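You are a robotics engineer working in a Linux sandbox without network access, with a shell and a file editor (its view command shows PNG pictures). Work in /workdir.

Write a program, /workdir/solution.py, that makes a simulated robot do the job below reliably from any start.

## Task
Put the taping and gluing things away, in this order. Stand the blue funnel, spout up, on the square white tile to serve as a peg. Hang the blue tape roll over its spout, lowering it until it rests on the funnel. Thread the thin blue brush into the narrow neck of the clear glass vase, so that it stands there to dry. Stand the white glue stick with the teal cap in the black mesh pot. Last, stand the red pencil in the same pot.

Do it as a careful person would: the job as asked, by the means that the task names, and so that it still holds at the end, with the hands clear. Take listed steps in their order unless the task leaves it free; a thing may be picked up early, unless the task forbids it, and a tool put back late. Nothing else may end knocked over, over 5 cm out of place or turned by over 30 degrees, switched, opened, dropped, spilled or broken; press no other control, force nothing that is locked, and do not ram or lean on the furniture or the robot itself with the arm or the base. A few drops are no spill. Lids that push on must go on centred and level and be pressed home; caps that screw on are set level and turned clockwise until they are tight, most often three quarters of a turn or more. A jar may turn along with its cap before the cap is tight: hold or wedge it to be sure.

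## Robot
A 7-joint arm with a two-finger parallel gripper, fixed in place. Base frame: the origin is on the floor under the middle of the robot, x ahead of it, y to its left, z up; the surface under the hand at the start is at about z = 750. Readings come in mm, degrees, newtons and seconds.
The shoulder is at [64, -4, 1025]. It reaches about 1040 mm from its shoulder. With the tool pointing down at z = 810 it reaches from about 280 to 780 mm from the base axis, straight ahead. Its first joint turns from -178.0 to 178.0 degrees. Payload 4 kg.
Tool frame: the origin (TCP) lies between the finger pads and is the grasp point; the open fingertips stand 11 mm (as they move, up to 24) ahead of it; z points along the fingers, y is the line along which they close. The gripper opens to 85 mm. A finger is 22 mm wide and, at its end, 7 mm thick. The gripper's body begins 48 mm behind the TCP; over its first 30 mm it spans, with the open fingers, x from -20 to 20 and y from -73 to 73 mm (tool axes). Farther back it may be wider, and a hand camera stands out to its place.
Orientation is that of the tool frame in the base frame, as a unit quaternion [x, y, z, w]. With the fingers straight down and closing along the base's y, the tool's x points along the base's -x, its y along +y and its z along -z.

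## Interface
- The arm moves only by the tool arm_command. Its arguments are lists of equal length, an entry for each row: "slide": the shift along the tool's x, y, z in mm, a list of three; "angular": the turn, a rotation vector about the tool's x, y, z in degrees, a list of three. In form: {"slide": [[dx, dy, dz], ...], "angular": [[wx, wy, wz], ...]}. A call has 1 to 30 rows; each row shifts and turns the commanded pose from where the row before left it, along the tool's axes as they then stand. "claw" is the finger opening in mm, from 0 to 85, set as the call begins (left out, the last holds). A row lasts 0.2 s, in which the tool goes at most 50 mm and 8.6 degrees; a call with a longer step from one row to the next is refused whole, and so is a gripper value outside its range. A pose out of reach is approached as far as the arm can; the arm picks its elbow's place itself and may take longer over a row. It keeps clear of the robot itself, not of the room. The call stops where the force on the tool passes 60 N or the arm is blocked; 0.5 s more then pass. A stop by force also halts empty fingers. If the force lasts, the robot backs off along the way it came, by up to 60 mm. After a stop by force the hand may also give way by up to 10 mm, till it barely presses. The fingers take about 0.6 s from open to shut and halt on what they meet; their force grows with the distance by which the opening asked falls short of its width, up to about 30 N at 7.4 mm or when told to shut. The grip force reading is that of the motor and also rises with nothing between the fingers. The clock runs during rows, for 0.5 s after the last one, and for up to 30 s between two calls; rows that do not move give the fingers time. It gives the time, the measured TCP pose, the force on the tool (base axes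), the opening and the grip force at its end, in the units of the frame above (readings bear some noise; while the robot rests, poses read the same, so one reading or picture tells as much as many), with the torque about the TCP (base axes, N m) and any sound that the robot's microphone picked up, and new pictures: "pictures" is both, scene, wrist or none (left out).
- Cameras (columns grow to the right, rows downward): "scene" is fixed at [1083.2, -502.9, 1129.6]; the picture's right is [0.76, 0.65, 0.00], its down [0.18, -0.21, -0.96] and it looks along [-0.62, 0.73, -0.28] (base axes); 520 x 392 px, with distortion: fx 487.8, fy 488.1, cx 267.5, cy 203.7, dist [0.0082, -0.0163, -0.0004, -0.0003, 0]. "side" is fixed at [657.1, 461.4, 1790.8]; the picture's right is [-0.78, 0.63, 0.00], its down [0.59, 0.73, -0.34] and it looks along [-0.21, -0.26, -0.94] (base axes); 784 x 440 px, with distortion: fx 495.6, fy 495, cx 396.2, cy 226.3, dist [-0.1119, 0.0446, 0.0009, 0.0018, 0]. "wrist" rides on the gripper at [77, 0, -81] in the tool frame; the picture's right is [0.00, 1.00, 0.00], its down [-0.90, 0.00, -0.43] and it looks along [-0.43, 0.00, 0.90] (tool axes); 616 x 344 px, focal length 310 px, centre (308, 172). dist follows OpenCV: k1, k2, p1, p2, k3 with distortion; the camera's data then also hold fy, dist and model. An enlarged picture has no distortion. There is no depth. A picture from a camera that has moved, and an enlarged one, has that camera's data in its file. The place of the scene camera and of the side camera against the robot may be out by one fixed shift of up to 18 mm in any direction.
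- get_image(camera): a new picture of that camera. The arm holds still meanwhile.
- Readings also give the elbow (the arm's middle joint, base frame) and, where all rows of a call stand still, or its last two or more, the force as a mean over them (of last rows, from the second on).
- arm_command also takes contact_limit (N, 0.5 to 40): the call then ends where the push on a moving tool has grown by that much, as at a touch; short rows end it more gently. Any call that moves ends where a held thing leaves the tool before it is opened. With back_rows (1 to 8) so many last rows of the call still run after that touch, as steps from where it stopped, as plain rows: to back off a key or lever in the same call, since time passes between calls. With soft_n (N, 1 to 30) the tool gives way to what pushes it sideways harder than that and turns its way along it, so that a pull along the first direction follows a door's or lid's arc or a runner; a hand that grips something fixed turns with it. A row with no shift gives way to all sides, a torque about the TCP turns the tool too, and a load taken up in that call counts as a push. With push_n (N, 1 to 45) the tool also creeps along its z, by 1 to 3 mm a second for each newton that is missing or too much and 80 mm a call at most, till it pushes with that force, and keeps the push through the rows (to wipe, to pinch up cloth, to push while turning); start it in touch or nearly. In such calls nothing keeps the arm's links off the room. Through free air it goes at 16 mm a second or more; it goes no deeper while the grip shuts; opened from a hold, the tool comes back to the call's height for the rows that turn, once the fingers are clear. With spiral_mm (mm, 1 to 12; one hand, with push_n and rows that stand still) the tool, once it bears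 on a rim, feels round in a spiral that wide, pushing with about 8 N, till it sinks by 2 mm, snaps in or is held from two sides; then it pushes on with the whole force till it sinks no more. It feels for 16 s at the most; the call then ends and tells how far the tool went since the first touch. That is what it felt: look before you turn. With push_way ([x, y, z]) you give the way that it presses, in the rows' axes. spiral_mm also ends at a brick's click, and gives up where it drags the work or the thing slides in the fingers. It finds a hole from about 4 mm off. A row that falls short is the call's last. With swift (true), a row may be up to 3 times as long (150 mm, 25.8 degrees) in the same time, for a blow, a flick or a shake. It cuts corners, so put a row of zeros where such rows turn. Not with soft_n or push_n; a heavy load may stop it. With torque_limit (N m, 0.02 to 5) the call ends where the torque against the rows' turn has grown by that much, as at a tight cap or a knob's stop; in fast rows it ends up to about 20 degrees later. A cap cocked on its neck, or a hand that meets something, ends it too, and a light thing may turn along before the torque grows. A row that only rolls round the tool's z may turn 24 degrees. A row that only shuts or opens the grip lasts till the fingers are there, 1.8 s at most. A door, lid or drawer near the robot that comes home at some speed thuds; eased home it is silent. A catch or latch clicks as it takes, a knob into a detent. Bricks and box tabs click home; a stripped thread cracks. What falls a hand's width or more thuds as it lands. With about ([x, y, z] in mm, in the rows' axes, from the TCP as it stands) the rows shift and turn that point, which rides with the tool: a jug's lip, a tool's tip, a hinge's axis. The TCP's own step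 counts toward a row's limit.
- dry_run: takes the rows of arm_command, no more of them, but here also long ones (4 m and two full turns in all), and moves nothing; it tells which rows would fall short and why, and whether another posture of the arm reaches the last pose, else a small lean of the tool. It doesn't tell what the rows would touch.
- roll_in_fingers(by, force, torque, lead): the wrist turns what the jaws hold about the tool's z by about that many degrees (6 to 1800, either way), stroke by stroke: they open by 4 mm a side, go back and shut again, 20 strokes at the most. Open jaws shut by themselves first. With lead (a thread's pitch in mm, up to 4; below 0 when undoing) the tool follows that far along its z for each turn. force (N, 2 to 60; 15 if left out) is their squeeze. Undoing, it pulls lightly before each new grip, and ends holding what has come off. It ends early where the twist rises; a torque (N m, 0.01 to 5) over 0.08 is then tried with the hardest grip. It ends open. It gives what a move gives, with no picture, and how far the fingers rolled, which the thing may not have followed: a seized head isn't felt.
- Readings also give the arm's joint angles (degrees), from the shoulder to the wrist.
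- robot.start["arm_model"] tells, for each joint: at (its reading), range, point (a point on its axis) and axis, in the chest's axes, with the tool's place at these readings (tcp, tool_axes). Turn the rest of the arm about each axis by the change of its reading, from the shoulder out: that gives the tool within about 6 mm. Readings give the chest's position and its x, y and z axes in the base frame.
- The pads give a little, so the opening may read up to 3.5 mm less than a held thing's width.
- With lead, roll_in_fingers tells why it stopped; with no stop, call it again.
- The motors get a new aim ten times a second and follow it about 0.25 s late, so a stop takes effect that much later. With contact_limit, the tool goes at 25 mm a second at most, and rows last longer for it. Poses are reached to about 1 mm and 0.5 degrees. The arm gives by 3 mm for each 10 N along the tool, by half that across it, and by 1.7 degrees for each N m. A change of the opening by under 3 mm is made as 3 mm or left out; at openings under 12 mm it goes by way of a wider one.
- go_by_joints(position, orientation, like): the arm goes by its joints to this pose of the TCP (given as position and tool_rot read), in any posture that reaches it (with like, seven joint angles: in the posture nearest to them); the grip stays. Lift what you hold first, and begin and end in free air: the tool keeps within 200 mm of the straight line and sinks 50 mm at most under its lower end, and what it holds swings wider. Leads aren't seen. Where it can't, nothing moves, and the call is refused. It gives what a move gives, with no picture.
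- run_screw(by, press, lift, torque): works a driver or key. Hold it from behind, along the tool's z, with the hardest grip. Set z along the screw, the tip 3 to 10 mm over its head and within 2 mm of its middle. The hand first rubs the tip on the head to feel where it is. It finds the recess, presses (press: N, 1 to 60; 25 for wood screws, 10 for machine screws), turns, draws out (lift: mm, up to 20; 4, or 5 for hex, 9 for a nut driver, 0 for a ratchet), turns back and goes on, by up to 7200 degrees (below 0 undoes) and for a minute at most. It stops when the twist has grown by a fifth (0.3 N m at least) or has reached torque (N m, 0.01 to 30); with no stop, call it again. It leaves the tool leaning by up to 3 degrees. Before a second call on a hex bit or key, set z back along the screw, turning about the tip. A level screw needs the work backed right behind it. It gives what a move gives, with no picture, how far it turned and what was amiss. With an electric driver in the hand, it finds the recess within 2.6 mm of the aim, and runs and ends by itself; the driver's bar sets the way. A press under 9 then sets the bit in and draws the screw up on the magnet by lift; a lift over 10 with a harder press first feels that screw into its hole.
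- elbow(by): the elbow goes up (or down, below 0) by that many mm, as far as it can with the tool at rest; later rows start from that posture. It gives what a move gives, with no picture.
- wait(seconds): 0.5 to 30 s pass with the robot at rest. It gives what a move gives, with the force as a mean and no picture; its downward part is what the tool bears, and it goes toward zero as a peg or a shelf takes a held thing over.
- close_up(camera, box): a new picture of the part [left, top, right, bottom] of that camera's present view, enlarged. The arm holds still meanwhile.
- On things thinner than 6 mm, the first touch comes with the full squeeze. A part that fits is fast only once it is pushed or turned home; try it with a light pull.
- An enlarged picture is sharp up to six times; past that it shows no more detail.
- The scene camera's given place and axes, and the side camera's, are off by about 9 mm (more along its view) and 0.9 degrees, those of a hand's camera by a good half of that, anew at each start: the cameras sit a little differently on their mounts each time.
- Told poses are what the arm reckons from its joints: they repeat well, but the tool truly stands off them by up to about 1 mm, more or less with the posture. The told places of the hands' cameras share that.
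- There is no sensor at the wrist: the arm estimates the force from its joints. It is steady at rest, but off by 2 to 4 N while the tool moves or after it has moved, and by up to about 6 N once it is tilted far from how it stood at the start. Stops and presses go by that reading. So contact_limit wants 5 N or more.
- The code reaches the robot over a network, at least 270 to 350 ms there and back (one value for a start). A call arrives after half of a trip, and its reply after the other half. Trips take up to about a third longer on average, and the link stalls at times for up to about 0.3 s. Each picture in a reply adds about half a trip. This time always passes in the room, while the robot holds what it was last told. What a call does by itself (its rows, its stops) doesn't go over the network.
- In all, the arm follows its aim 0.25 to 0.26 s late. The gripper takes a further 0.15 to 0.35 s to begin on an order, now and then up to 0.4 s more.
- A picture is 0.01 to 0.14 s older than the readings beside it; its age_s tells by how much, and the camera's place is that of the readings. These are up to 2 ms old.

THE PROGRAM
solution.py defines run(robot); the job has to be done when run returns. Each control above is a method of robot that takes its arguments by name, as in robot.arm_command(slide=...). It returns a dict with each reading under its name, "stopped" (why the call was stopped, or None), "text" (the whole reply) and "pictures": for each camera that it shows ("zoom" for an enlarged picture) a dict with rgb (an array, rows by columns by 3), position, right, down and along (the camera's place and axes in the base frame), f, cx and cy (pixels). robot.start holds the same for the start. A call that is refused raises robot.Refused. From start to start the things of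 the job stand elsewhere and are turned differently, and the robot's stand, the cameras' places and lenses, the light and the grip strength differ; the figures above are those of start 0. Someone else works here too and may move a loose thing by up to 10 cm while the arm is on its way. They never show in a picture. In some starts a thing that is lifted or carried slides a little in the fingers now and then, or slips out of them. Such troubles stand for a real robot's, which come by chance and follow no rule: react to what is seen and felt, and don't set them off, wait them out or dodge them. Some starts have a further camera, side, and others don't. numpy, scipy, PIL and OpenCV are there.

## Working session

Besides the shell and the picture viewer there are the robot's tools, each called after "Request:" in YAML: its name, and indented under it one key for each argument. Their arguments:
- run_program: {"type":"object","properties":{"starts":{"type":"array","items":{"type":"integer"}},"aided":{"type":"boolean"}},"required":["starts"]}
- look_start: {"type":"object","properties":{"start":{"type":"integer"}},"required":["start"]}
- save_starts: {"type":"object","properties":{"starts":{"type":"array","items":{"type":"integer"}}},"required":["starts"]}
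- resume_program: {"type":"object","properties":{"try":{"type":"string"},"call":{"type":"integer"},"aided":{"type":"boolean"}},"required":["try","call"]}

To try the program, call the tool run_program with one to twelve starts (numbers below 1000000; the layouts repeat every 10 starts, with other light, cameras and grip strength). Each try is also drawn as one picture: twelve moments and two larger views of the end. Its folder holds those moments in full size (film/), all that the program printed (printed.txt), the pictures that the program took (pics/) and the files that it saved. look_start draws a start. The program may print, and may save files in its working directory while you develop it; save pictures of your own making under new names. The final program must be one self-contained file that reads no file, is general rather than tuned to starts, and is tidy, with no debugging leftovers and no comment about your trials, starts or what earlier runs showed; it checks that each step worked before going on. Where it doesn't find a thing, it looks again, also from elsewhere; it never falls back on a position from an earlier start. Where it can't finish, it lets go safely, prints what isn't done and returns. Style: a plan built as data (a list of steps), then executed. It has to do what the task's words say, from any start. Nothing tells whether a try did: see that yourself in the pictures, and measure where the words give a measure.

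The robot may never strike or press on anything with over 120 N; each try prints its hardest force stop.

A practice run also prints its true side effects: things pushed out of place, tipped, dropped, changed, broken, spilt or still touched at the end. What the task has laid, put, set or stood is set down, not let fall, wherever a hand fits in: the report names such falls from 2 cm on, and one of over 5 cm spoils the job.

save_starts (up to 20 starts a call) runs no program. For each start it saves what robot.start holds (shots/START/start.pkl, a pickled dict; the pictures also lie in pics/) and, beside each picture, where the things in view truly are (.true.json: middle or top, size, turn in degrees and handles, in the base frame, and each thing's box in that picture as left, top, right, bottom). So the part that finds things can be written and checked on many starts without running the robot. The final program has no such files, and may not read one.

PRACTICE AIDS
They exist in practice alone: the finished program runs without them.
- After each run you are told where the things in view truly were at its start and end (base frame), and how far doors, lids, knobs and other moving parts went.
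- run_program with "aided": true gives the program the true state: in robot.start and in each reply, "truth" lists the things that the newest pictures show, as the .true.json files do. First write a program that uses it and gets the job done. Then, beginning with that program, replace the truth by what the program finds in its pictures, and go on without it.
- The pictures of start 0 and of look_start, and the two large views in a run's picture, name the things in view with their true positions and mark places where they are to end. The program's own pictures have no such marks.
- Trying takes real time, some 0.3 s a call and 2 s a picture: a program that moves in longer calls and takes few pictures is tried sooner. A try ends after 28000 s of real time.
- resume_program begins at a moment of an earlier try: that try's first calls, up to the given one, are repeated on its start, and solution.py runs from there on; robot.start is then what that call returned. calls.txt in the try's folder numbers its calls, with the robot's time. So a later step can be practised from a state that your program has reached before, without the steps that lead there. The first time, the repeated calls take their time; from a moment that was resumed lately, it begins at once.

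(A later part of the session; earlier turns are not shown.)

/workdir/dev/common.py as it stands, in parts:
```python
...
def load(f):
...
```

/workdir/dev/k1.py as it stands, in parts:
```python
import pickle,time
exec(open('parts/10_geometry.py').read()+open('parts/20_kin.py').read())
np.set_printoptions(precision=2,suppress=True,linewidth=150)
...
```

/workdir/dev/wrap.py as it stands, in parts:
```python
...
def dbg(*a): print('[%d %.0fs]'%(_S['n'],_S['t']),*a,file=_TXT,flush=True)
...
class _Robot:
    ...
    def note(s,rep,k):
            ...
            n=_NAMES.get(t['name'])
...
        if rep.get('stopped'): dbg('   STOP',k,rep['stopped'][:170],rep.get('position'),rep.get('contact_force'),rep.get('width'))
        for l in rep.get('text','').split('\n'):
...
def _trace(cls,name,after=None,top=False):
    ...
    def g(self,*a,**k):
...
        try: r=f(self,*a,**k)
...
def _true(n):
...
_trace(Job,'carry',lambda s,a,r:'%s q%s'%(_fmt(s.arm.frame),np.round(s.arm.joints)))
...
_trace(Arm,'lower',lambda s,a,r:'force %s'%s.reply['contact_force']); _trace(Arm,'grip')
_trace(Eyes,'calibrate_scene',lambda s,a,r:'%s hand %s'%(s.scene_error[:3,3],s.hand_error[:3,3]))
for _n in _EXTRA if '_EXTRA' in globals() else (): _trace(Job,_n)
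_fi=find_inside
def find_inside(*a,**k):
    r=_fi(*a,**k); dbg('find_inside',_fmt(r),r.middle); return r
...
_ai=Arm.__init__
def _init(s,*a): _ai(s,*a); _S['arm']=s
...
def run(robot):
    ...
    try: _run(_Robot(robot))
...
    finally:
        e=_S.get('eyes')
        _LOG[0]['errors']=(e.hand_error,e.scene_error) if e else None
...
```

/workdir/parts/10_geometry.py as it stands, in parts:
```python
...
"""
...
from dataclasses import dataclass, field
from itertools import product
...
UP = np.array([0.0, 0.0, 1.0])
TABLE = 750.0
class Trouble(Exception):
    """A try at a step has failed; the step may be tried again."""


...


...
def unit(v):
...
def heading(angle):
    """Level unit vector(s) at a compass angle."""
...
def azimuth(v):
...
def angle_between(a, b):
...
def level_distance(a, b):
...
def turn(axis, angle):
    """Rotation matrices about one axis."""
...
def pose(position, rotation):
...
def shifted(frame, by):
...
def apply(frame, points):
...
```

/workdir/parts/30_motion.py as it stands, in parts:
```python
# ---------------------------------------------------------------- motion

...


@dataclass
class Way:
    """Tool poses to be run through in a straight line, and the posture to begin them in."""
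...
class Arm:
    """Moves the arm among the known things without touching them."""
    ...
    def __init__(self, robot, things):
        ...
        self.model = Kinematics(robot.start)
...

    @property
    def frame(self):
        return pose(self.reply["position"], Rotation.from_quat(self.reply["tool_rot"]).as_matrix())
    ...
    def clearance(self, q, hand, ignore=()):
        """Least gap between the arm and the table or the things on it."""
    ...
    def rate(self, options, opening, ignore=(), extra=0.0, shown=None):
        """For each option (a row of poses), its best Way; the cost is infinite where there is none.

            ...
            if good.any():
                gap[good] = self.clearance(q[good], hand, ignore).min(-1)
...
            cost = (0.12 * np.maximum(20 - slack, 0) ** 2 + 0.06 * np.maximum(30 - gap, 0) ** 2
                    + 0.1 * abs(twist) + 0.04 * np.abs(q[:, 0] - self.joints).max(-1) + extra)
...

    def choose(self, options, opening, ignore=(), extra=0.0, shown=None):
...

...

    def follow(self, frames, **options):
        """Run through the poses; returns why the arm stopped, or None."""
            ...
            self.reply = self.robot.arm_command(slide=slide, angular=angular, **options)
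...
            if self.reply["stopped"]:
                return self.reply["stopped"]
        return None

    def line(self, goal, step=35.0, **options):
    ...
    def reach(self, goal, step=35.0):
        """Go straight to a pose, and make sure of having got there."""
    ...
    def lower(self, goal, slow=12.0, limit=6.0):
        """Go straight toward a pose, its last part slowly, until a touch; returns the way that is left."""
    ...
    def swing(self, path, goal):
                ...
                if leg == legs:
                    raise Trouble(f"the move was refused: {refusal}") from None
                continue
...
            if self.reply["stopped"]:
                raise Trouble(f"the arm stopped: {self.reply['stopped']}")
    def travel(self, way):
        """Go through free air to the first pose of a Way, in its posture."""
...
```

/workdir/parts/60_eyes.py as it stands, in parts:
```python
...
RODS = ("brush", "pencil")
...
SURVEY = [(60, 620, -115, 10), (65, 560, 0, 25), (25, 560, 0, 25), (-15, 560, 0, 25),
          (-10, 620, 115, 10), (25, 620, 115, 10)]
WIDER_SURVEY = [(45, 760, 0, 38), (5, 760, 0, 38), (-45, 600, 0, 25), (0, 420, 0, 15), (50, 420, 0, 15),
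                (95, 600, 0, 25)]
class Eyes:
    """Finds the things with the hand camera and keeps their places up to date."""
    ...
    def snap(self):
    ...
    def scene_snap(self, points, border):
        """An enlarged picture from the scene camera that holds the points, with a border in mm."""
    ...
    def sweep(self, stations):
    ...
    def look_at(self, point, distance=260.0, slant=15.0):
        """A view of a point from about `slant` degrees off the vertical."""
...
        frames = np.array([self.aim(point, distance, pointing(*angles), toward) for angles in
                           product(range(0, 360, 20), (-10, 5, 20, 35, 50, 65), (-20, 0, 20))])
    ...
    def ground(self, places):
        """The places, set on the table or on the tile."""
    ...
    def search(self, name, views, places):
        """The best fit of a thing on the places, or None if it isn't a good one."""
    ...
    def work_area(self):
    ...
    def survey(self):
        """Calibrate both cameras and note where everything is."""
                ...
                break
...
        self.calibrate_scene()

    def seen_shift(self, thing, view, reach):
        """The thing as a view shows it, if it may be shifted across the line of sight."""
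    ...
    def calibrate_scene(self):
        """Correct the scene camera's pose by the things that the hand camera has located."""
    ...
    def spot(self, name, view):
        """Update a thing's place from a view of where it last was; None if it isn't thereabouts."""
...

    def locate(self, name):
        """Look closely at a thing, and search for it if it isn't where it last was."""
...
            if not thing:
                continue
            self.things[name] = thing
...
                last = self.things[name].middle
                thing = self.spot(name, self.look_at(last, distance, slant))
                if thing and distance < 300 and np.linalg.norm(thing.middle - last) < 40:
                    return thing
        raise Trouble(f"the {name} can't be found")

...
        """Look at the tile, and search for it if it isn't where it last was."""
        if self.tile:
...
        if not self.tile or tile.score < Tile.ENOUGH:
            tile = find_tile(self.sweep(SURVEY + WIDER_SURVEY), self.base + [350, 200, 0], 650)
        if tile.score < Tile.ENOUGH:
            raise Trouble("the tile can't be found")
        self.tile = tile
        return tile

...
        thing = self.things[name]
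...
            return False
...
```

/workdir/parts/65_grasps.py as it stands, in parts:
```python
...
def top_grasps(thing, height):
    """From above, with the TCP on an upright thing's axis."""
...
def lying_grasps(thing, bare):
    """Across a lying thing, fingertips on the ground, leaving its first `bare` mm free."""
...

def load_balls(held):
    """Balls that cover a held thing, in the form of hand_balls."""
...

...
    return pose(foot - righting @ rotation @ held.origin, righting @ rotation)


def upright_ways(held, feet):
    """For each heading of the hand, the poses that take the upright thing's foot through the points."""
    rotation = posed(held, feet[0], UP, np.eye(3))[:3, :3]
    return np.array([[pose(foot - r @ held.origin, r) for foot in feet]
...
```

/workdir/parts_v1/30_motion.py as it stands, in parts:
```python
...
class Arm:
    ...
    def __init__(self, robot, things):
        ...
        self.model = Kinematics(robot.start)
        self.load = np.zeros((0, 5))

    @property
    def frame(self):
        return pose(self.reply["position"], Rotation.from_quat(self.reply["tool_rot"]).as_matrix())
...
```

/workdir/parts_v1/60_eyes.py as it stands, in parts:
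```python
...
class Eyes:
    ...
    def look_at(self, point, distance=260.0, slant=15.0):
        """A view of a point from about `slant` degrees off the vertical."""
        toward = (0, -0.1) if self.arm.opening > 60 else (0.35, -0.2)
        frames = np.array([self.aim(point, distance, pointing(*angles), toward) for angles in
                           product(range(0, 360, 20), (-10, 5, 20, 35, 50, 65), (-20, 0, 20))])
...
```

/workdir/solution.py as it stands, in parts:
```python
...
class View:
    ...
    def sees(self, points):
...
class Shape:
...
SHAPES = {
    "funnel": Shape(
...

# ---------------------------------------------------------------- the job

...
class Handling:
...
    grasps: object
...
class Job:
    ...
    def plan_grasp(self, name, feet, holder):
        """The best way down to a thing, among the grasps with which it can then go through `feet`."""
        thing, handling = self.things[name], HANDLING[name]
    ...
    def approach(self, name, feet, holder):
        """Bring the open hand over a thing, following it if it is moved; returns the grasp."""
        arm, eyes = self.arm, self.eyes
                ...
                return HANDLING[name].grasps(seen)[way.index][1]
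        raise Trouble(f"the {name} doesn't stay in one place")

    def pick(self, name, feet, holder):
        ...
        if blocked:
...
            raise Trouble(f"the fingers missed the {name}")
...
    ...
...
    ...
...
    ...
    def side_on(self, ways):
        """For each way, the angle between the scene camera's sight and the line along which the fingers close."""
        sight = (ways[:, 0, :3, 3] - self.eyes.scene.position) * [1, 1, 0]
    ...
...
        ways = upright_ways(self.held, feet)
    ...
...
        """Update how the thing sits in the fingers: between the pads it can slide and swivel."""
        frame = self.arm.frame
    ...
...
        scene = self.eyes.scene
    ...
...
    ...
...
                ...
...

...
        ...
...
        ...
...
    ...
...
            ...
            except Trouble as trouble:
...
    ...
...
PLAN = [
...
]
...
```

View /workdir/v/m.jpg

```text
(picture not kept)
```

```bash
cd /workdir && cp -r parts parts_v1 && python3 - <<'EOF'
import re
p='parts/30_motion.py'; s=open(p).read()
s=s.replace("""                gap[good] = self.clearance(q[good], hand, ignore).min(-1)
""","""                gap[good] = self.clearance(q[good], hand, ignore).min(-1)
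                if len(self.load):
                    gap[good] = np.minimum(gap[good], self.clearance(q[good, 0], self.load))
""")
s=s.replace("""            if self.reply["stopped"]:
                return self.reply["stopped"]
        return None
""","""            self.check_load()
            if self.reply["stopped"]:
                return self.reply["stopped"]
        return None
""")
s=s.replace("""    def follow(self, frames, **options):""","""    def check_load(self):
        if len(self.load) and self.opening < self.least_opening:
            raise Slipped("it slipped out of the fingers")

    def follow(self, frames, **options):""")
s=s.replace("""        self.load = np.zeros((0, 5))

    @property
    def frame""","""        self.load, self.least_opening = NO_LOAD, 0.0

    @property
    def frame""")
s=s.replace("""                    raise Trouble(f"the move was refused: {refusal}") from None
""","""                    raise Trouble(f"the move was refused: {refusal}") from None
                continue
            self.check_load()
""")
s=s.replace("""# ---------------------------------------------------------------- motion

""","""# ---------------------------------------------------------------- motion

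NO_LOAD = np.zeros((0, 5))


""")
open(p,'w').write(s)

p='parts/10_geometry.py'; s=open(p).read()
s=s.replace('''    """A try at a step has failed; the step may be tried again."""
''','''    """A try at a step has failed; the step may be tried again."""


class Slipped(Trouble):
    """The held thing has left the fingers."""
''')
open(p,'w').write(s)

p='parts/60_eyes.py'; s=open(p).read()
s=s.replace("""        toward = (0, -0.1) if self.arm.opening > 60 else (0.35, -0.2)
""","""        beside_load = -0.45 if len(self.arm.load) and self.arm.load[:, 1].mean() > 0 else 0.45
        toward = (0, -0.1) if self.arm.opening > 60 else (beside_load, -0.2)
""")
i=s.index("    def locate(self, name):")
s=s[:i]+'''    def locate(self, name):
        """Look closely at a thing, and search for it if it isn't where it last was."""
        for stations in ([], SURVEY, WIDER_SURVEY):
            thing = self.search(name, self.sweep(stations), self.work_area()) if stations else self.things.get(name)
            if not thing:
                continue
            self.things[name] = thing
            for distance, slant in ((270, 15), (400, 25), (280, 25)):
                last = self.things[name].middle
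                thing = self.spot(name, self.look_at(last, distance, slant))
                if thing and distance < 300 and np.linalg.norm(thing.middle - last) < 40:
                    return thing
        raise Trouble(f"the {name} can't be found")

    def locate_tile(self):
        """Look at the tile, and search for it if it isn't where it last was."""
        if self.tile:
            tile = find_tile([self.look_at(self.tile.centre, 400, 5)], self.tile.centre, 130)
        if not self.tile or tile.score < Tile.ENOUGH:
            tile = find_tile(self.sweep(SURVEY + WIDER_SURVEY), self.base + [350, 200, 0], 650)
        if tile.score < Tile.ENOUGH:
            raise Trouble("the tile can't be found")
        self.tile = tile
        return tile

    def still_there(self, name):
        """Whether the scene camera shows a standing thing at its known place, rather than anywhere near it."""
        thing = self.things[name]
        if not self.scene.sees(thing.middle):
            return False
        view = self.scene_snap(np.array([thing.origin, thing.at(thing.shape.length)]), thing.shape.radius + 60)
        seen = self.seen_shift(thing, view, 60)
        return seen.score > 0.6 * thing.shape.enough and np.linalg.norm(seen.origin - thing.origin) < 5


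'''
s=s.replace("""                break
        self.calibrate_scene()
""","""                break
        for name, thing in list(self.things.items()):
            if thing.score < thing.shape.enough + 0.1:
                with suppress(Trouble):
                    self.locate(name)
        self.calibrate_scene()
""")
open(p,'w').write(s)
p='parts/10_geometry.py'; s=open(p).read()
s=s.replace("from dataclasses import","from contextlib import suppress\nfrom dataclasses import")
open(p,'w').write(s)

p='parts/70_job.py'; s=open(p).read()
head=s[:s.index("@dataclass\nclass Handling")]
mid=s[s.index("def load_balls"):s.index("# ---------------------------------------------------------------- the job")]
open('parts/65_grasps.py','w').write(head+mid)
EOF
cat > parts/70_job.py <<'EOF'
# ---------------------------------------------------------------- the job

TAPE_SEAT, VASE_FLOOR, POT_FLOOR = 31.0, 10.5, 3.0


@dataclass
class Handling:
    """How a thing is taken and let go."""
    grasps: object
    opening: float      # of the fingers on the way to it
    width: tuple        # what the opening reads when it is held
    hover: float        # height over the grasp of the last look
    gap: float          # by how much the fingers open to let it go
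    retreat: tuple      # then the hand's moves, each as (up, back along the tool)


HANDLING = {
    "funnel": Handling(lambda t: top_grasps(t, 104), 48, (8, 22), 70, 30, ((60, 0),)),
    "tape": Handling(wall_grasps, 42, (11, 25), 70, 7, ((25, 0), (0, 70))),
    "brush": Handling(lambda t: lying_grasps(t, 146), 26, (3, 12), 80, 18, ((0, 60),)),
    "glue": Handling(lambda t: top_grasps(t, 101), 52, (19, 29), 65, 8, ((45, 0),)),
    "pencil": Handling(lambda t: lying_grasps(t, 128), 26, (3, 11), 80, 18, ((0, 60), (60, 0))),
}


@dataclass
class Step:
    words: str
    name: str           # the thing that is put away
    holder: str         # what takes it
    seat: object        # gives the point on which its foot is to rest
    entry: float        # height over the seat at which its foot is just clear of the holder
    check: object       # tells by a fresh look whether the step is done
    lean: float = 0.0   # how far it is leant toward the holder's wall before it is let go


class Job:
    TRIES = 4

    def __init__(self, robot):
        self.robot, self.things = robot, {}
        self.arm = Arm(robot, self.things)
        self.eyes = Eyes(robot, self.arm, self.things)
        self.name = self.held = self.source = self.taken = None

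    # ---- taking and letting go

    def plan_grasp(self, name, feet, holder):
        """The best way down to a thing, among the grasps with which it can then go through `feet`."""
        thing, handling = self.things[name], HANDLING[name]
        kinds, frames, costs = zip(*handling.grasps(thing))
        onward = {}
        for kind, frame in zip(kinds, frames):
            if kind not in onward:
                ways = upright_ways(thing.moved(np.linalg.inv(frame)), feet)
                onward[kind] = min(w.cost for w in self.arm.rate(ways, handling.width[1], (name, holder)))
        options = [[shifted(frame, share * handling.hover * UP) for share in (1, 0.5, 0)] for frame in frames]
        return self.arm.choose(options, handling.opening, (name,), np.add(costs, [onward[k] for k in kinds]))

    def approach(self, name, feet, holder):
        """Bring the open hand over a thing, following it if it is moved; returns the grasp."""
        arm, eyes = self.arm, self.eyes
        for _ in range(5):
            planned = self.things[name]
            way = self.plan_grasp(name, feet, holder)
            arm.travel(way)
            arm.grip(HANDLING[name].opening)
            seen = eyes.spot(name, eyes.snap())
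            if not seen:
                arm.grip(85)
                eyes.locate(name)
            elif np.linalg.norm(seen.middle - planned.middle) < 8 and angle_between(seen.axis, planned.axis) < 4:
                return HANDLING[name].grasps(seen)[way.index][1]
        raise Trouble(f"the {name} doesn't stay in one place")

    def pick(self, name, feet, holder):
        arm, handling = self.arm, HANDLING[name]
        grasp = self.approach(name, feet, holder)
        thing = self.things[name]
        arm.reach(shifted(grasp, 0.6 * handling.hover * UP))
        if thing.upright:
            blocked = arm.lower(grasp, slow=0) > 3
        else:
            blocked = arm.lower(shifted(grasp, -1.5 * UP), slow=7) > 4.5
        if blocked:
            raise Trouble(f"the fingers met something on their way to the {name}")
        if not handling.width[0] < arm.grip(0) < handling.width[1]:
            raise Trouble(f"the fingers missed the {name}")
        self.name, self.source, self.taken = name, self.things.pop(name), arm.frame
        held = thing.moved(np.linalg.inv(arm.frame))
        if name != "tape":
            held.origin[1], held.axis = 0, unit(held.axis * [1, 0, 1])
        self.note_hold(held)
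        arm.reach(shifted(arm.frame, 40 * UP), 15)

    def note_hold(self, held):
        self.held = held
        self.arm.load, self.arm.least_opening = load_balls(held), HANDLING[self.name].width[0]

    def note_empty_hand(self):
        self.things[self.name] = self.held.moved(self.arm.frame)
        self.name, self.held, self.arm.load = None, None, NO_LOAD

    def release(self, retreat):
        arm = self.arm
        arm.grip(arm.opening + HANDLING[self.name].gap)
        self.note_empty_hand()
        for up, back in retreat:
            arm.line(shifted(arm.frame, up * UP - back * arm.frame[:3, 2]), 12)
        arm.grip(85)

    def put_back(self):
        """Set the held thing down where it was taken from."""
        frame = posed(self.held, self.source.origin, self.source.axis, self.taken[:3, :3])
        frame[2, 3] = max(frame[2, 3], self.taken[2, 3])
        way = [shifted(frame, height * UP) for height in (50, 0)]
        self.arm.travel(self.arm.choose([way], self.arm.opening + 10))
        self.arm.lower(shifted(frame, -2 * UP))
        self.release(((60, 0),))

    def recover(self):
        """After a failed try, leave the hand empty and clear of everything."""
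        arm = self.arm
        if self.held and arm.opening >= arm.least_opening:
            try:
                lowest = apply(arm.frame, arm.load[:, :3])[:, 2].min()
                arm.line(shifted(arm.frame, max(TABLE + 175 - lowest, 0) * UP), 10)
                return self.put_back()
            except Slipped:
                pass
        if self.held:
            name = self.name
            self.note_empty_hand()
            self.things[name].origin += self.eyes.ground(self.things[name].middle) - self.things[name].middle
        else:
            arm.grip(min(arm.opening + 12, 85))
        arm.line(shifted(arm.frame, max(TABLE + 200 - arm.frame[2, 3], 0) * UP), 12)
        arm.grip(85)

    # ---- carrying

    def side_on(self, ways):
        """For each way, the angle between the scene camera's sight and the line along which the fingers close."""
        sight = (ways[:, 0, :3, 3] - self.eyes.scene.position) * [1, 1, 0]
        return 90 - np.abs(90 - angle_between(sight, ways[:, 0, :3, 1]))

    def carry(self, feet, holder):
        """Bring the held thing upright to the first of the points, in sight of the scene camera if that can be."""
        ways = upright_ways(self.held, feet)
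        extra = 0.012 * np.maximum(self.side_on(ways) - 20, 0) ** 2 if self.name in RODS else 0
        shown = self.eyes.scene.position, [self.held.at(share * self.held.shape.length) for share in (0, 0.4)]
        self.arm.travel(self.arm.choose(ways, self.arm.opening + 10, (holder,), extra, shown))

    def steer(self, foot, axis=UP):
        """Put the held thing's foot at a nearby point."""
        self.arm.reach(posed(self.held, foot, axis, self.arm.frame[:3, :3]), 15)

    def measure_hold(self):
        """Update how the thing sits in the fingers: between the pads it can slide and swivel."""
        frame = self.arm.frame
        thing, normal = self.held.moved(frame), frame[:3, 1]
        views = [self.eyes.snap()]
        if self.eyes.scene.sees(thing.middle):
            ends = np.array([thing.origin, thing.at(thing.shape.length)])
            views.append(self.eyes.scene_snap(ends, thing.shape.radius + 25))
        grip = (apply(frame, np.array([0, 0, 16.0])) - thing.origin) @ thing.axis
        grid = np.array(list(product(np.arange(-24, 25, 4), np.arange(-9, 10, 3), np.arange(-25, 26, 1))), float)
        axes = turn(normal, grid[:, 2]) @ thing.axis
        origins = thing.at(grip) + (grid[:, :1] - grip) * axes + grid[:, 1:2] * np.cross(normal, thing.axis)
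        best = np.argmax(thing.shape.score(views, origins, axes, 1.8) - np.linalg.norm(grid, axis=1) / 500)
        seen = refine(Thing(thing.shape, origins[best], axes[best]), views, frame[:3, [0, 2]].T, [normal], 2.0)
        if seen.score < 0.7 * thing.shape.enough:
            return False
        self.note_hold(seen.moved(np.linalg.inv(frame)))
        return True

    def show_to_scene(self, foot):
        """Where the scene camera doesn't see over a holder, measure the hold nearer to the middle of its view."""
        scene = self.eyes.scene
        depth = (foot - scene.position) @ scene.camera[:3, 2]
        inward = unit((scene.position + depth * scene.camera[:3, 2] - foot) * [1, 1, 0])
        room = np.array([[0, 0, -30], [0, 0, 130], *(45 * heading(np.arange(0, 360, 90)))])
        if scene.sees(foot + room).all():
            return
        for shift in (90, 180, 270):
            place = np.array([*(foot + shift * inward)[:2], TABLE + 185])
            if scene.sees(place + room).all() and all(t.distance(place) > 20 for t in self.things.values()):
                self.carry([place], None)
                self.measure_hold()
                return

    # ---- one step

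    def feet(self, step):
        """The points through which the thing's foot goes: over the holder, half way in, and on the seat."""
        seat = step.seat(self)
        return [seat + height * UP for height in (step.entry + 25, step.entry / 2, 0)]

    def bring_over(self, step):
        """Carry the held thing over its holder, following the holder if it is moved."""
        for _ in range(4):
            self.carry(self.feet(step), step.holder)
            if step.holder == "tile" or self.eyes.still_there(step.holder):
                return
            last = self.things[step.holder].origin
            if level_distance(self.eyes.locate(step.holder).origin, last) < 6:
                return self.carry(self.feet(step), step.holder)
        raise Trouble(f"the {step.holder} doesn't stay in one place")

    def put(self, step):
        arm, eyes = self.arm, self.eyes
        eyes.locate_tile() if step.holder == "tile" else eyes.locate(step.holder)
        eyes.locate(step.name)
        self.pick(step.name, self.feet(step), step.holder)
        if step.name in RODS:
            self.show_to_scene(self.feet(step)[0])
        self.bring_over(step)
        if not self.measure_hold():
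            raise Trouble(f"the {step.name} can't be made out in the hand")
        seat = step.seat(self)
        self.steer(seat + (step.entry + 8) * UP)
        if arm.lower(posed(self.held, seat - 5 * UP, UP, arm.frame[:3, :3]), slow=17) > 19:
            raise Trouble(f"the {step.name} met something on its way down")
        if step.lean:
            outward = unit((seat - self.things[step.holder].origin) * [1, 1, 0])
            self.steer(self.held.moved(arm.frame).origin, unit(UP + np.tan(np.radians(step.lean)) * outward))
        self.release(HANDLING[step.name].retreat)

    def is_done(self, step):
        try:
            return step.check(self)
        except Trouble:
            return False

    def accomplish(self, step):
        for _ in range(self.TRIES):
            try:
                self.put(step)
            except Trouble as trouble:
                print(f"Trouble while trying to {step.words}: {trouble}.")
                self.recover()
            if self.is_done(step):
                return True
        return False

    # ---- seats and checks

    def tile_middle(self):
        return self.eyes.tile.centre

    def funnel_cone(self):
        return self.things["funnel"].at(TAPE_SEAT)

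    def vase_floor(self):
        return self.things["vase"].at(VASE_FLOOR)

    def pot_floor(self):
        return self.things["pot"].at(POT_FLOOR)

    def pot_floor_beside_glue(self):
        """The place in the pot that has most room between its wall and the glue stick."""
        floor, glue = self.pot_floor(), self.things.get("glue")
        places = floor + 23 * heading(np.arange(0, 360, 10) + azimuth(floor - self.eyes.base))
        room = np.min([glue.distance(places + h * UP) for h in range(0, 100, 10)], 0) if glue else [0]
        return places[np.argmax(room)]

    def funnel_on_tile(self):
        funnel = self.eyes.locate("funnel")
        return self.eyes.locate_tile().margin(funnel.origin) > 62

    def tape_on_funnel(self):
        seat = self.funnel_cone()
        view = self.eyes.look_at(seat, 280, 20)
        tape = refine(find_standing(SHAPES["tape"], [view], patch(seat, 30, 3.0)), [view], np.eye(3), LEVEL)
        if tape.score < tape.shape.enough or level_distance(tape.origin, seat) > 15:
            return False
        self.things["tape"] = tape
        return True

    def stands_in(self, name, holder, floor, foot_radius, mouth_radius, slant):
        view = self.eyes.look_at(self.things[holder].at(110), 320, slant)
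        seen = self.eyes.spot(holder, view) or self.things[holder]
        thing = find_inside(SHAPES[name], [view], seen, floor, foot_radius, mouth_radius)
        if thing.score < 0.75 * thing.shape.enough:
            return False
        self.things[name] = thing
        return True

    def brush_in_vase(self):
        return self.stands_in("brush", "vase", VASE_FLOOR, 16, 5, 40)

    def glue_in_pot(self):
        return self.stands_in("glue", "pot", POT_FLOOR, 26, 26, 20)

    def pencil_in_pot(self):
        return self.stands_in("pencil", "pot", POT_FLOOR, 34, 34, 35)


PLAN = [
    Step("stand the funnel on the tile", "funnel", "tile", Job.tile_middle, 15, Job.funnel_on_tile),
    Step("hang the tape over the funnel", "tape", "funnel", Job.funnel_cone, 100, Job.tape_on_funnel),
    Step("thread the brush into the vase", "brush", "vase", Job.vase_floor, 143, Job.brush_in_vase),
    Step("stand the glue stick in the pot", "glue", "pot", Job.pot_floor, 100, Job.glue_in_pot),
    Step("stand the pencil in the pot", "pencil", "pot", Job.pot_floor_beside_glue, 105, Job.pencil_in_pot, 3),
]


def run(robot):
    job = Job(robot)
    job.eyes.survey()
    for step in PLAN:
        print(step.words, job.accomplish(step))
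EOF
python3 - <<'EOF'
p='/workdir/parts/65_grasps.py'; s=open(p).read()
a=s.index("def stood_up"); b=s.index("def upright_ways")
s=s[:a]+'''def posed(held, foot, axis, rotation):
    """The tool pose nearest to `rotation` that has the held thing along an axis with its foot at a point."""
    righting = Rotation.align_vectors(axis, rotation @ held.axis)[0].as_matrix()
    return pose(foot - righting @ rotation @ held.origin, righting @ rotation)


'''+s[b:]
s=s.replace("stood_up(held, feet[0], np.eye(3))","posed(held, feet[0], UP, np.eye(3))")
open(p,'w').write(s)

p='/workdir/dev/wrap.py'; s=open(p).read()
s=s.replace("""            if n: _S['truth'][n]=t
""","""            if n and 'centre' in t:
                old=_S['truth'].get(n); _S['truth'][n]=t; j=_S.get('job'); c=np.array(t['centre'],float)
                if j and j.name==n and 'position' in rep:
                    R=Rotation.from_quat(rep['tool_rot']).as_matrix(); loc=R.T@(c-rep['position'])
                    if _S.get('loc') is not None and np.linalg.norm(loc-_S['loc'])>2.5: dbg('   SLID',n,_S['loc'],'->',loc,k,'w',rep['width'])
                    _S['loc']=loc
                elif old and np.linalg.norm(c-old['centre'])>3: dbg('   MOVED',n,old['centre'],'->',t['centre'],'tilt',t['tilt'],k,'tcp',rep.get('position'))
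        if _S.get('job') and not _S['job'].name: _S['loc']=None
""")
s=s.replace("_trace(Arm,'lower',","_trace(Eyes,'still_there'); _trace(Job,'recover'); _trace(Job,'put_back'); _trace(Job,'put',top=True); _trace(Job,'is_done',lambda s,a,r:'%s %s pic%d'%(a[0].name,_true(a[0].name),len(_LOG)-1))\n_trace(Arm,'lower',")
s=s.replace("if top: _S['tag']=name; dbg('==',name)","if top: _S['tag']=a[0].name; dbg('==',a[0].name)")
a=s.index("def _top(f)"); b=s.index("_fi=find_inside")
s=s[:a]+s[b:]
a=s.index("if isinstance(PLAN[0]"); b=s.index("_ai=Arm.__init__")
s=s[:a]+"_ji=Job.__init__\ndef _jinit(s,*a): _ji(s,*a); _S['job']=s\nJob.__init__=_jinit\n"+s[b:]
s=s.replace("    finally:\n","    except BaseException: dbg('CRASH',_tb.format_exc()); raise\n    finally:\n")
open(p,'w').write(s)
EOF
./build.sh dev && python3 -c "exec(open('solution.py').read())" && rm -f dbg.txt
```

```text
(no output)
```

Request:
run_program:
  starts: [0,1,2,3,4,5]
  aided: true

```text
start 0: the program ran to its end; ended at 440 s after 232 calls; force stops 0; side effects: none; picture: runs/007_start0/film.png
truly, at the start (base frame, mm): funnel middle [381.0, 562.0, 812.0], turned -136.0 degrees; ceramic tile top [283.0, 396.0, 758.0], turned -45.0 degrees; masking tape middle [385.0, 191.0, 762.0], turned 20.0 degrees; glue brush middle [786.0, 9.0, 755.0], turned -105.0 degrees; bud vase middle [589.0, 200.0, 825.0], turned 64.0 degrees; glue stick middle [444.0, 103.0, 798.0], turned -77.0 degrees; pen pot middle [749.0, -190.0, 799.0], turned 47.0 degrees; pencil middle [590.0, 34.0, 754.0], turned 6.0 degrees; ceramic tile middle [283.0, 396.0, 754.0], turned -45.0 degrees
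truly, at the end (base frame, mm): funnel middle [281.0, 387.0, 820.0], turned -91.0 degrees; ceramic tile top [283.0, 396.0, 758.0], turned -45.0 degrees; masking tape middle [281.0, 397.0, 804.0], turned 25.0 degrees; glue brush middle [588.0, 199.0, 875.0], turned 62.0 degrees; bud vase middle [589.0, 200.0, 825.0], turned 64.0 degrees; glue stick middle [748.0, -192.0, 802.0], turned -133.0 degrees; pen pot middle [749.0, -190.0, 799.0], turned 47.0 degrees; pencil middle [771.0, -189.0, 828.0], turned -38.0 degrees; petal tray middle [919.0, -283.0, 759.0], turned -45.0 degrees
truly, parts that move: lighter trigger slides from 0 (shut) to 8 (open) mm: -0 at the start, -0 to -0 on the way, -0 at the end
stand the funnel on the tile True
hang the tape over the funnel True
Trouble while trying to thread the brush into the vase: it slipped out of the fingers.
Trouble while trying to thread the brush into the vase: the move was refused: it found no way there; nothing moved.
thread the brush into the vase True
stand the glue stick in the pot True
stand the pencil in the pot True

start 1: the program ran to its end; ended at 431 s after 204 calls; force stops 0; side effects: none; picture: runs/007_start1/film.png
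truly, at the start (base frame, mm): funnel middle [365.0, 644.0, 812.0], turned -49.0 degrees; ceramic tile top [247.0, 502.0, 758.0], turned -45.0 degrees; masking tape middle [375.0, 307.0, 762.0], turned -176.0 degrees; glue brush middle [704.0, 51.0, 755.0], turned 56.0 degrees; bud vase middle [536.0, 334.0, 825.0], turned 31.0 degrees; glue stick middle [527.0, 135.0, 798.0], turned -136.0 degrees; pen pot middle [841.0, 2.0, 799.0], turned -41.0 degrees; pencil middle [655.0, 161.0, 754.0], turned 169.0 degrees
truly, at the end (base frame, mm): funnel middle [257.0, 503.0, 820.0], turned -9.0 degrees; ceramic tile top [247.0, 502.0, 758.0], turned -45.0 degrees; masking tape middle [247.0, 504.0, 803.0], turned 170.0 degrees; glue brush middle [536.0, 335.0, 875.0], turned 10.0 degrees; bud vase middle [536.0, 334.0, 825.0], turned 31.0 degrees; glue stick middle [842.0, 3.0, 802.0], turned -117.0 degrees; pen pot middle [841.0, 2.0, 799.0], turned -41.0 degrees; pencil middle [810.0, 2.0, 840.0], turned -170.0 degrees; small ball iron middle [814.0, 291.0, 763.0], turned -40.0 degrees; petal tray middle [884.0, -176.0, 759.0], turned -45.0 degrees; lighter trigger middle [1016.0, 9.0, 760.0], slid to -0.0 (shut 0.0, open 8.0); silk petal middle [779.0, 377.0, 759.0], its own corners [[754.0, 380.0, 757.0], [777.0, 350.0, 757.0], [804.0, 386.0, 761.0], [777.0, 401.0, 757.0]], 100% lying open; silk petal middle [775.0, 379.0, 756.0], its own corners [[748.0, 381.0, 756.0], [776.0, 349.0, 756.0], [804.0, 380.0, 757.0], [777.0, 406.0, 756.0]], 100% lying open; long lighter middle [999.0, 13.0, 760.0], turned -45.0 degrees; silk petal middle [828.0, 367.0, 757.0], its own corners [[804.0, 363.0, 758.0], [820.0, 342.0, 757.0], [853.0, 366.0, 757.0], [820.0, 398.0,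 760.0]], 100% lying open; silk petal middle [805.0, 388.0, 756.0], its own corners [[780.0, 386.0, 756.0], [803.0, 361.0, 756.0], [826.0, 384.0, 757.0], [812.0, 418.0, 757.0]], 100% lying open
truly, parts that move: lighter trigger slides from 0 (shut) to 8 (open) mm: -0 at the start, -0 to -0 on the way, -0 at the end
stand the funnel on the tile True
hang the tape over the funnel True
thread the brush into the vase True
stand the glue stick in the pot True
stand the pencil in the pot True

start 2: the program ran to its end; ended at 582 s after 302 calls; force stops 0; side effects: none; picture: runs/007_start2/film.png
truly, at the start (base frame, mm): funnel middle [365.0, 672.0, 812.0], turned 170.0 degrees; ceramic tile top [247.0, 502.0, 758.0], turned -45.0 degrees; masking tape middle [416.0, 410.0, 762.0], turned -47.0 degrees; glue brush middle [694.0, 295.0, 755.0], turned -37.0 degrees; bud vase middle [497.0, 321.0, 825.0], turned -165.0 degrees; glue stick middle [532.0, 175.0, 798.0], turned 141.0 degrees; pen pot middle [737.0, -96.0, 799.0], turned 45.0 degrees; pencil middle [752.0, 43.0, 754.0], turned 108.0 degrees
truly, at the end (base frame, mm): funnel middle [236.0, 499.0, 820.0], turned -151.0 degrees; ceramic tile top [247.0, 502.0, 758.0], turned -45.0 degrees; masking tape middle [414.0, 413.0, 762.0], turned -51.0 degrees; glue brush middle [497.0, 321.0, 875.0], turned 37.0 degrees; bud vase middle [497.0, 321.0, 825.0], turned -165.0 degrees; glue stick middle [738.0, -96.0, 802.0], turned 116.0 degrees; pen pot middle [737.0, -96.0, 799.0], turned 45.0 degrees; pencil middle [706.0, -100.0, 840.0], turned -172.0 degrees; petal tray middle [884.0, -176.0, 759.0], turned -45.0 degrees; small ball iron middle [814.0, 291.0, 763.0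], turned -40.0 degrees
truly, parts that move: lighter trigger slides from 0 (shut) to 8 (open) mm: -0 at the start, -0 to -0 on the way, -0 at the end
Trouble while trying to stand the funnel on the tile: the arm fell short.
stand the funnel on the tile True
Trouble while trying to hang the tape over the funnel: the move was refused: it found no way there; nothing moved.
Trouble while trying to hang the tape over the funnel: the move was refused: it found no way there; nothing moved.
Trouble while trying to hang the tape over the funnel: the tape doesn't stay in one place.
Trouble while trying to hang the tape over the funnel: the move was refused: it found no way there; nothing moved.
hang the tape over the funnel False
thread the brush into the vase True
stand the glue stick in the pot True
stand the pencil in the pot True

start 3: the program ran to its end; ended at 396 s after 199 calls; force stops 0; side effects: none; picture: runs/007_start3/film.png
truly, at the start (base frame, mm): funnel middle [541.0, 523.0, 812.0], turned 148.0 degrees; ceramic tile top [318.0, 431.0, 758.0], turned -45.0 degrees; masking tape middle [443.0, 256.0, 762.0], turned -43.0 degrees; glue brush middle [746.0, 217.0, 755.0], turned -48.0 degrees; bud vase middle [546.0, 193.0, 825.0], turned -144.0 degrees; glue stick middle [500.0, 371.0, 798.0], turned -3.0 degrees; pen pot middle [736.0, -140.0, 799.0], turned -134.0 degrees; pencil middle [625.0, 82.0, 754.0], turned 6.0 degrees; ceramic tile middle [318.0, 431.0, 754.0], turned -45.0 degrees
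truly, at the end (base frame, mm): funnel middle [311.0, 427.0, 820.0], turned -157.0 degrees; ceramic tile top [318.0, 431.0, 758.0], turned -45.0 degrees; masking tape middle [320.0, 431.0, 805.0], turned -24.0 degrees; glue brush middle [545.0, 192.0, 875.0], turned 66.0 degrees; bud vase middle [546.0, 193.0, 825.0], turned -144.0 degrees; glue stick middle [736.0, -141.0, 802.0], turned -64.0 degrees; pen pot middle [736.0, -141.0, 799.0], turned -134.0 degrees; pencil middle [760.0, -119.0, 840.0], turned 20.0 degrees
truly, parts that move: lighter trigger slides from 0 (shut) to 8 (open) mm: -0 at the start, -0 to -0 on the way, -0 at the end
stand the funnel on the tile True
hang the tape over the funnel True
thread the brush into the vase True
stand the glue stick in the pot True
Trouble while trying to stand the pencil in the pot: the fingers missed the pencil.
stand the pencil in the pot True

start 4: the program ran to its end; ended at 523 s after 288 calls; force stops 0; side effects: none; picture: runs/007_start4/film.png
truly, at the start (base frame, mm): funnel middle [411.0, 521.0, 812.0], turned -109.0 degrees; ceramic tile top [247.0, 361.0, 758.0], turned -45.0 degrees; masking tape middle [322.0, 178.0, 762.0], turned 42.0 degrees; glue brush middle [725.0, 8.0, 755.0], turned 145.0 degrees; bud vase middle [602.0, 157.0, 825.0], turned 179.0 degrees; glue stick middle [363.0, 91.0, 798.0], turned 129.0 degrees; pen pot middle [530.0, -26.0, 799.0], turned -7.0 degrees; pencil middle [680.0, -77.0, 754.0], turned 171.0 degrees
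truly, at the end (base frame, mm): funnel middle [240.0, 358.0, 820.0], turned -154.0 degrees; ceramic tile top [247.0, 361.0, 758.0], turned -45.0 degrees; masking tape middle [327.0, 181.0, 762.0], turned 48.0 degrees; glue brush middle [600.0, 157.0, 874.0], turned -147.0 degrees; bud vase middle [602.0, 157.0, 825.0], turned 179.0 degrees; glue stick middle [530.0, -26.0, 802.0], turned 126.0 degrees; pen pot middle [530.0, -26.0, 799.0], turned -7.0 degrees; pencil middle [498.0, -21.0, 840.0], turned 162.0 degrees; brooch plate middle [582.0, 250.0, 751.0], turned -45.0 degrees; dish of fabric glue middle [522.0, 310.0, 756.0], turned -45.0 degrees; small ball iron middle [814.0, 150.0, 763.0], turned -40.0 degrees; petal pattern middle [580.0, 366.0, 751.0], its own corners [[548.0, 357.0, 751.0], [584.0, 337.0, 751.0], [608.0, 367.0, 751.0], [578.0, 396.0, 751.0]], 100% lying open; black petal pattern middle [582.0, 366.0, 750.0], its own corners [[555.0, 365.0, 750.0], [585.0, 336.0, 750.0], [610.0, 361.0, 750.0], [581.0, 397.0, 750.0]], 100% lying open; silk petal middle [779.0, 236.0, 759.0], its own corners [[754.0, 238.0, 757.0], [777.0, 208.0, 757.0], [804.0, 245.0, 761.0], [777.0, 259.0, 757.0]], 100% lying open; silk petal middle [775.0, 237.0, 756.0], its own corners [[748.0, 240.0, 756.0], [776.0, 207.0, 756.0], [804.0, 238.0, 757.0], [777.0, 264.0, 756.0]], 100% lying open; silk petal middle [738.0, 301.0, 756.0], its own corners [[711.0, 307.0, 757.0], [739.0, 274.0, 757.0], [772.0, 313.0, 756.0], [736.0, 328.0, 756.0]], 100% lying open
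stand the funnel on the tile True
Trouble while trying to hang the tape over the funnel: the move was refused: it found no way there; nothing moved.
Trouble while trying to hang the tape over the funnel: the move was refused: it found no way there; nothing moved.
Trouble while trying to hang the tape over the funnel: the move was refused: it found no way there; nothing moved.
Trouble while trying to hang the tape over the funnel: the move was refused: it found no way there; nothing moved.
hang the tape over the funnel False
thread the brush into the vase True
Trouble while trying to stand the glue stick in the pot: it slipped out of the fingers.
stand the glue stick in the pot True
stand the pencil in the pot True

start 5: the program ran to its end; ended at 1267 s after 632 calls; force stops 0; side effects: funnel tipped; picture: runs/007_start5/film.png
truly, at the start (base frame, mm): funnel middle [439.0, 495.0, 812.0], turned 115.0 degrees; ceramic tile top [247.0, 361.0, 758.0], turned -45.0 degrees; masking tape middle [332.0, 156.0, 762.0], turned -158.0 degrees; glue brush middle [590.0, 103.0, 755.0], turned 142.0 degrees; bud vase middle [472.0, 236.0, 825.0], turned -41.0 degrees; glue stick middle [489.0, 23.0, 798.0], turned 174.0 degrees; pen pot middle [723.0, -226.0, 799.0], turned -78.0 degrees; pencil middle [652.0, -143.0, 754.0], turned 64.0 degrees
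truly, at the end (base frame, mm): funnel middle [453.0, 572.0, 775.0], turned 79.0 degrees; ceramic tile top [245.0, 359.0, 758.0], turned -45.0 degrees; masking tape middle [332.0, 156.0, 762.0], turned -158.0 degrees; glue brush middle [472.0, 234.0, 875.0], turned 68.0 degrees; bud vase middle [472.0, 236.0, 825.0], turned -41.0 degrees; glue stick middle [713.0, -232.0, 802.0], turned 166.0 degrees; pen pot middle [723.0, -226.0, 799.0], turned -78.0 degrees; pencil middle [745.0, -203.0, 840.0], turned 57.0 degrees; small ball iron middle [814.0, 150.0, 763.0], turned -40.0 degrees; petal tray middle [884.0, -318.0, 759.0], turned -45.0 degrees; brooch plate middle [582.0, 250.0, 751.0], turned -45.0 degrees; silk petal middle [779.0, 236.0, 759.0], its own corners [[754.0, 238.0, 757.0], [777.0, 208.0, 757.0], [804.0, 245.0, 761.0], [777.0, 259.0, 757.0]], 100% lying open; silk petal middle [775.0, 237.0, 756.0], its own corners [[748.0, 240.0, 756.0], [776.0, 207.0, 756.0], [804.0, 238.0, 757.0], [777.0, 264.0, 756.0]], 100% lying open; silk petal middle [828.0, 226.0, 757.0], its own corners [[804.0, 221.0, 758.0], [820.0, 201.0, 757.0], [853.0, 224.0, 757.0], [820.0, 257.0, 760.0]], 100% lying open
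truly, parts that move: lighter trigger slides from 0 (shut) to 8 (open) mm: -0 at the start, -0 to -0 on the way, -0 at the end
Trouble while trying to stand the funnel on the tile: it slipped out of the fingers.
Trouble while trying to stand the funnel on the tile: the funnel can't be found.
Trouble while trying to stand the funnel on the tile: the funnel can't be found.
Trouble while trying to stand the funnel on the tile: the funnel can't be found.
stand the funnel on the tile False
Trouble while trying to hang the tape over the funnel: the funnel can't be found.
Trouble while trying to hang the tape over the funnel: the funnel can't be found.
Trouble while trying to hang the tape over the funnel: the funnel can't be found.
Trouble while trying to hang the tape over the funnel: the funnel can't be found.
hang the tape over the funnel False
thread the brush into the vase True
Trouble while trying to stand the glue stick in the pot: it slipped out of the fingers.
stand the glue stick in the pot True
stand the pencil in the pot True
```

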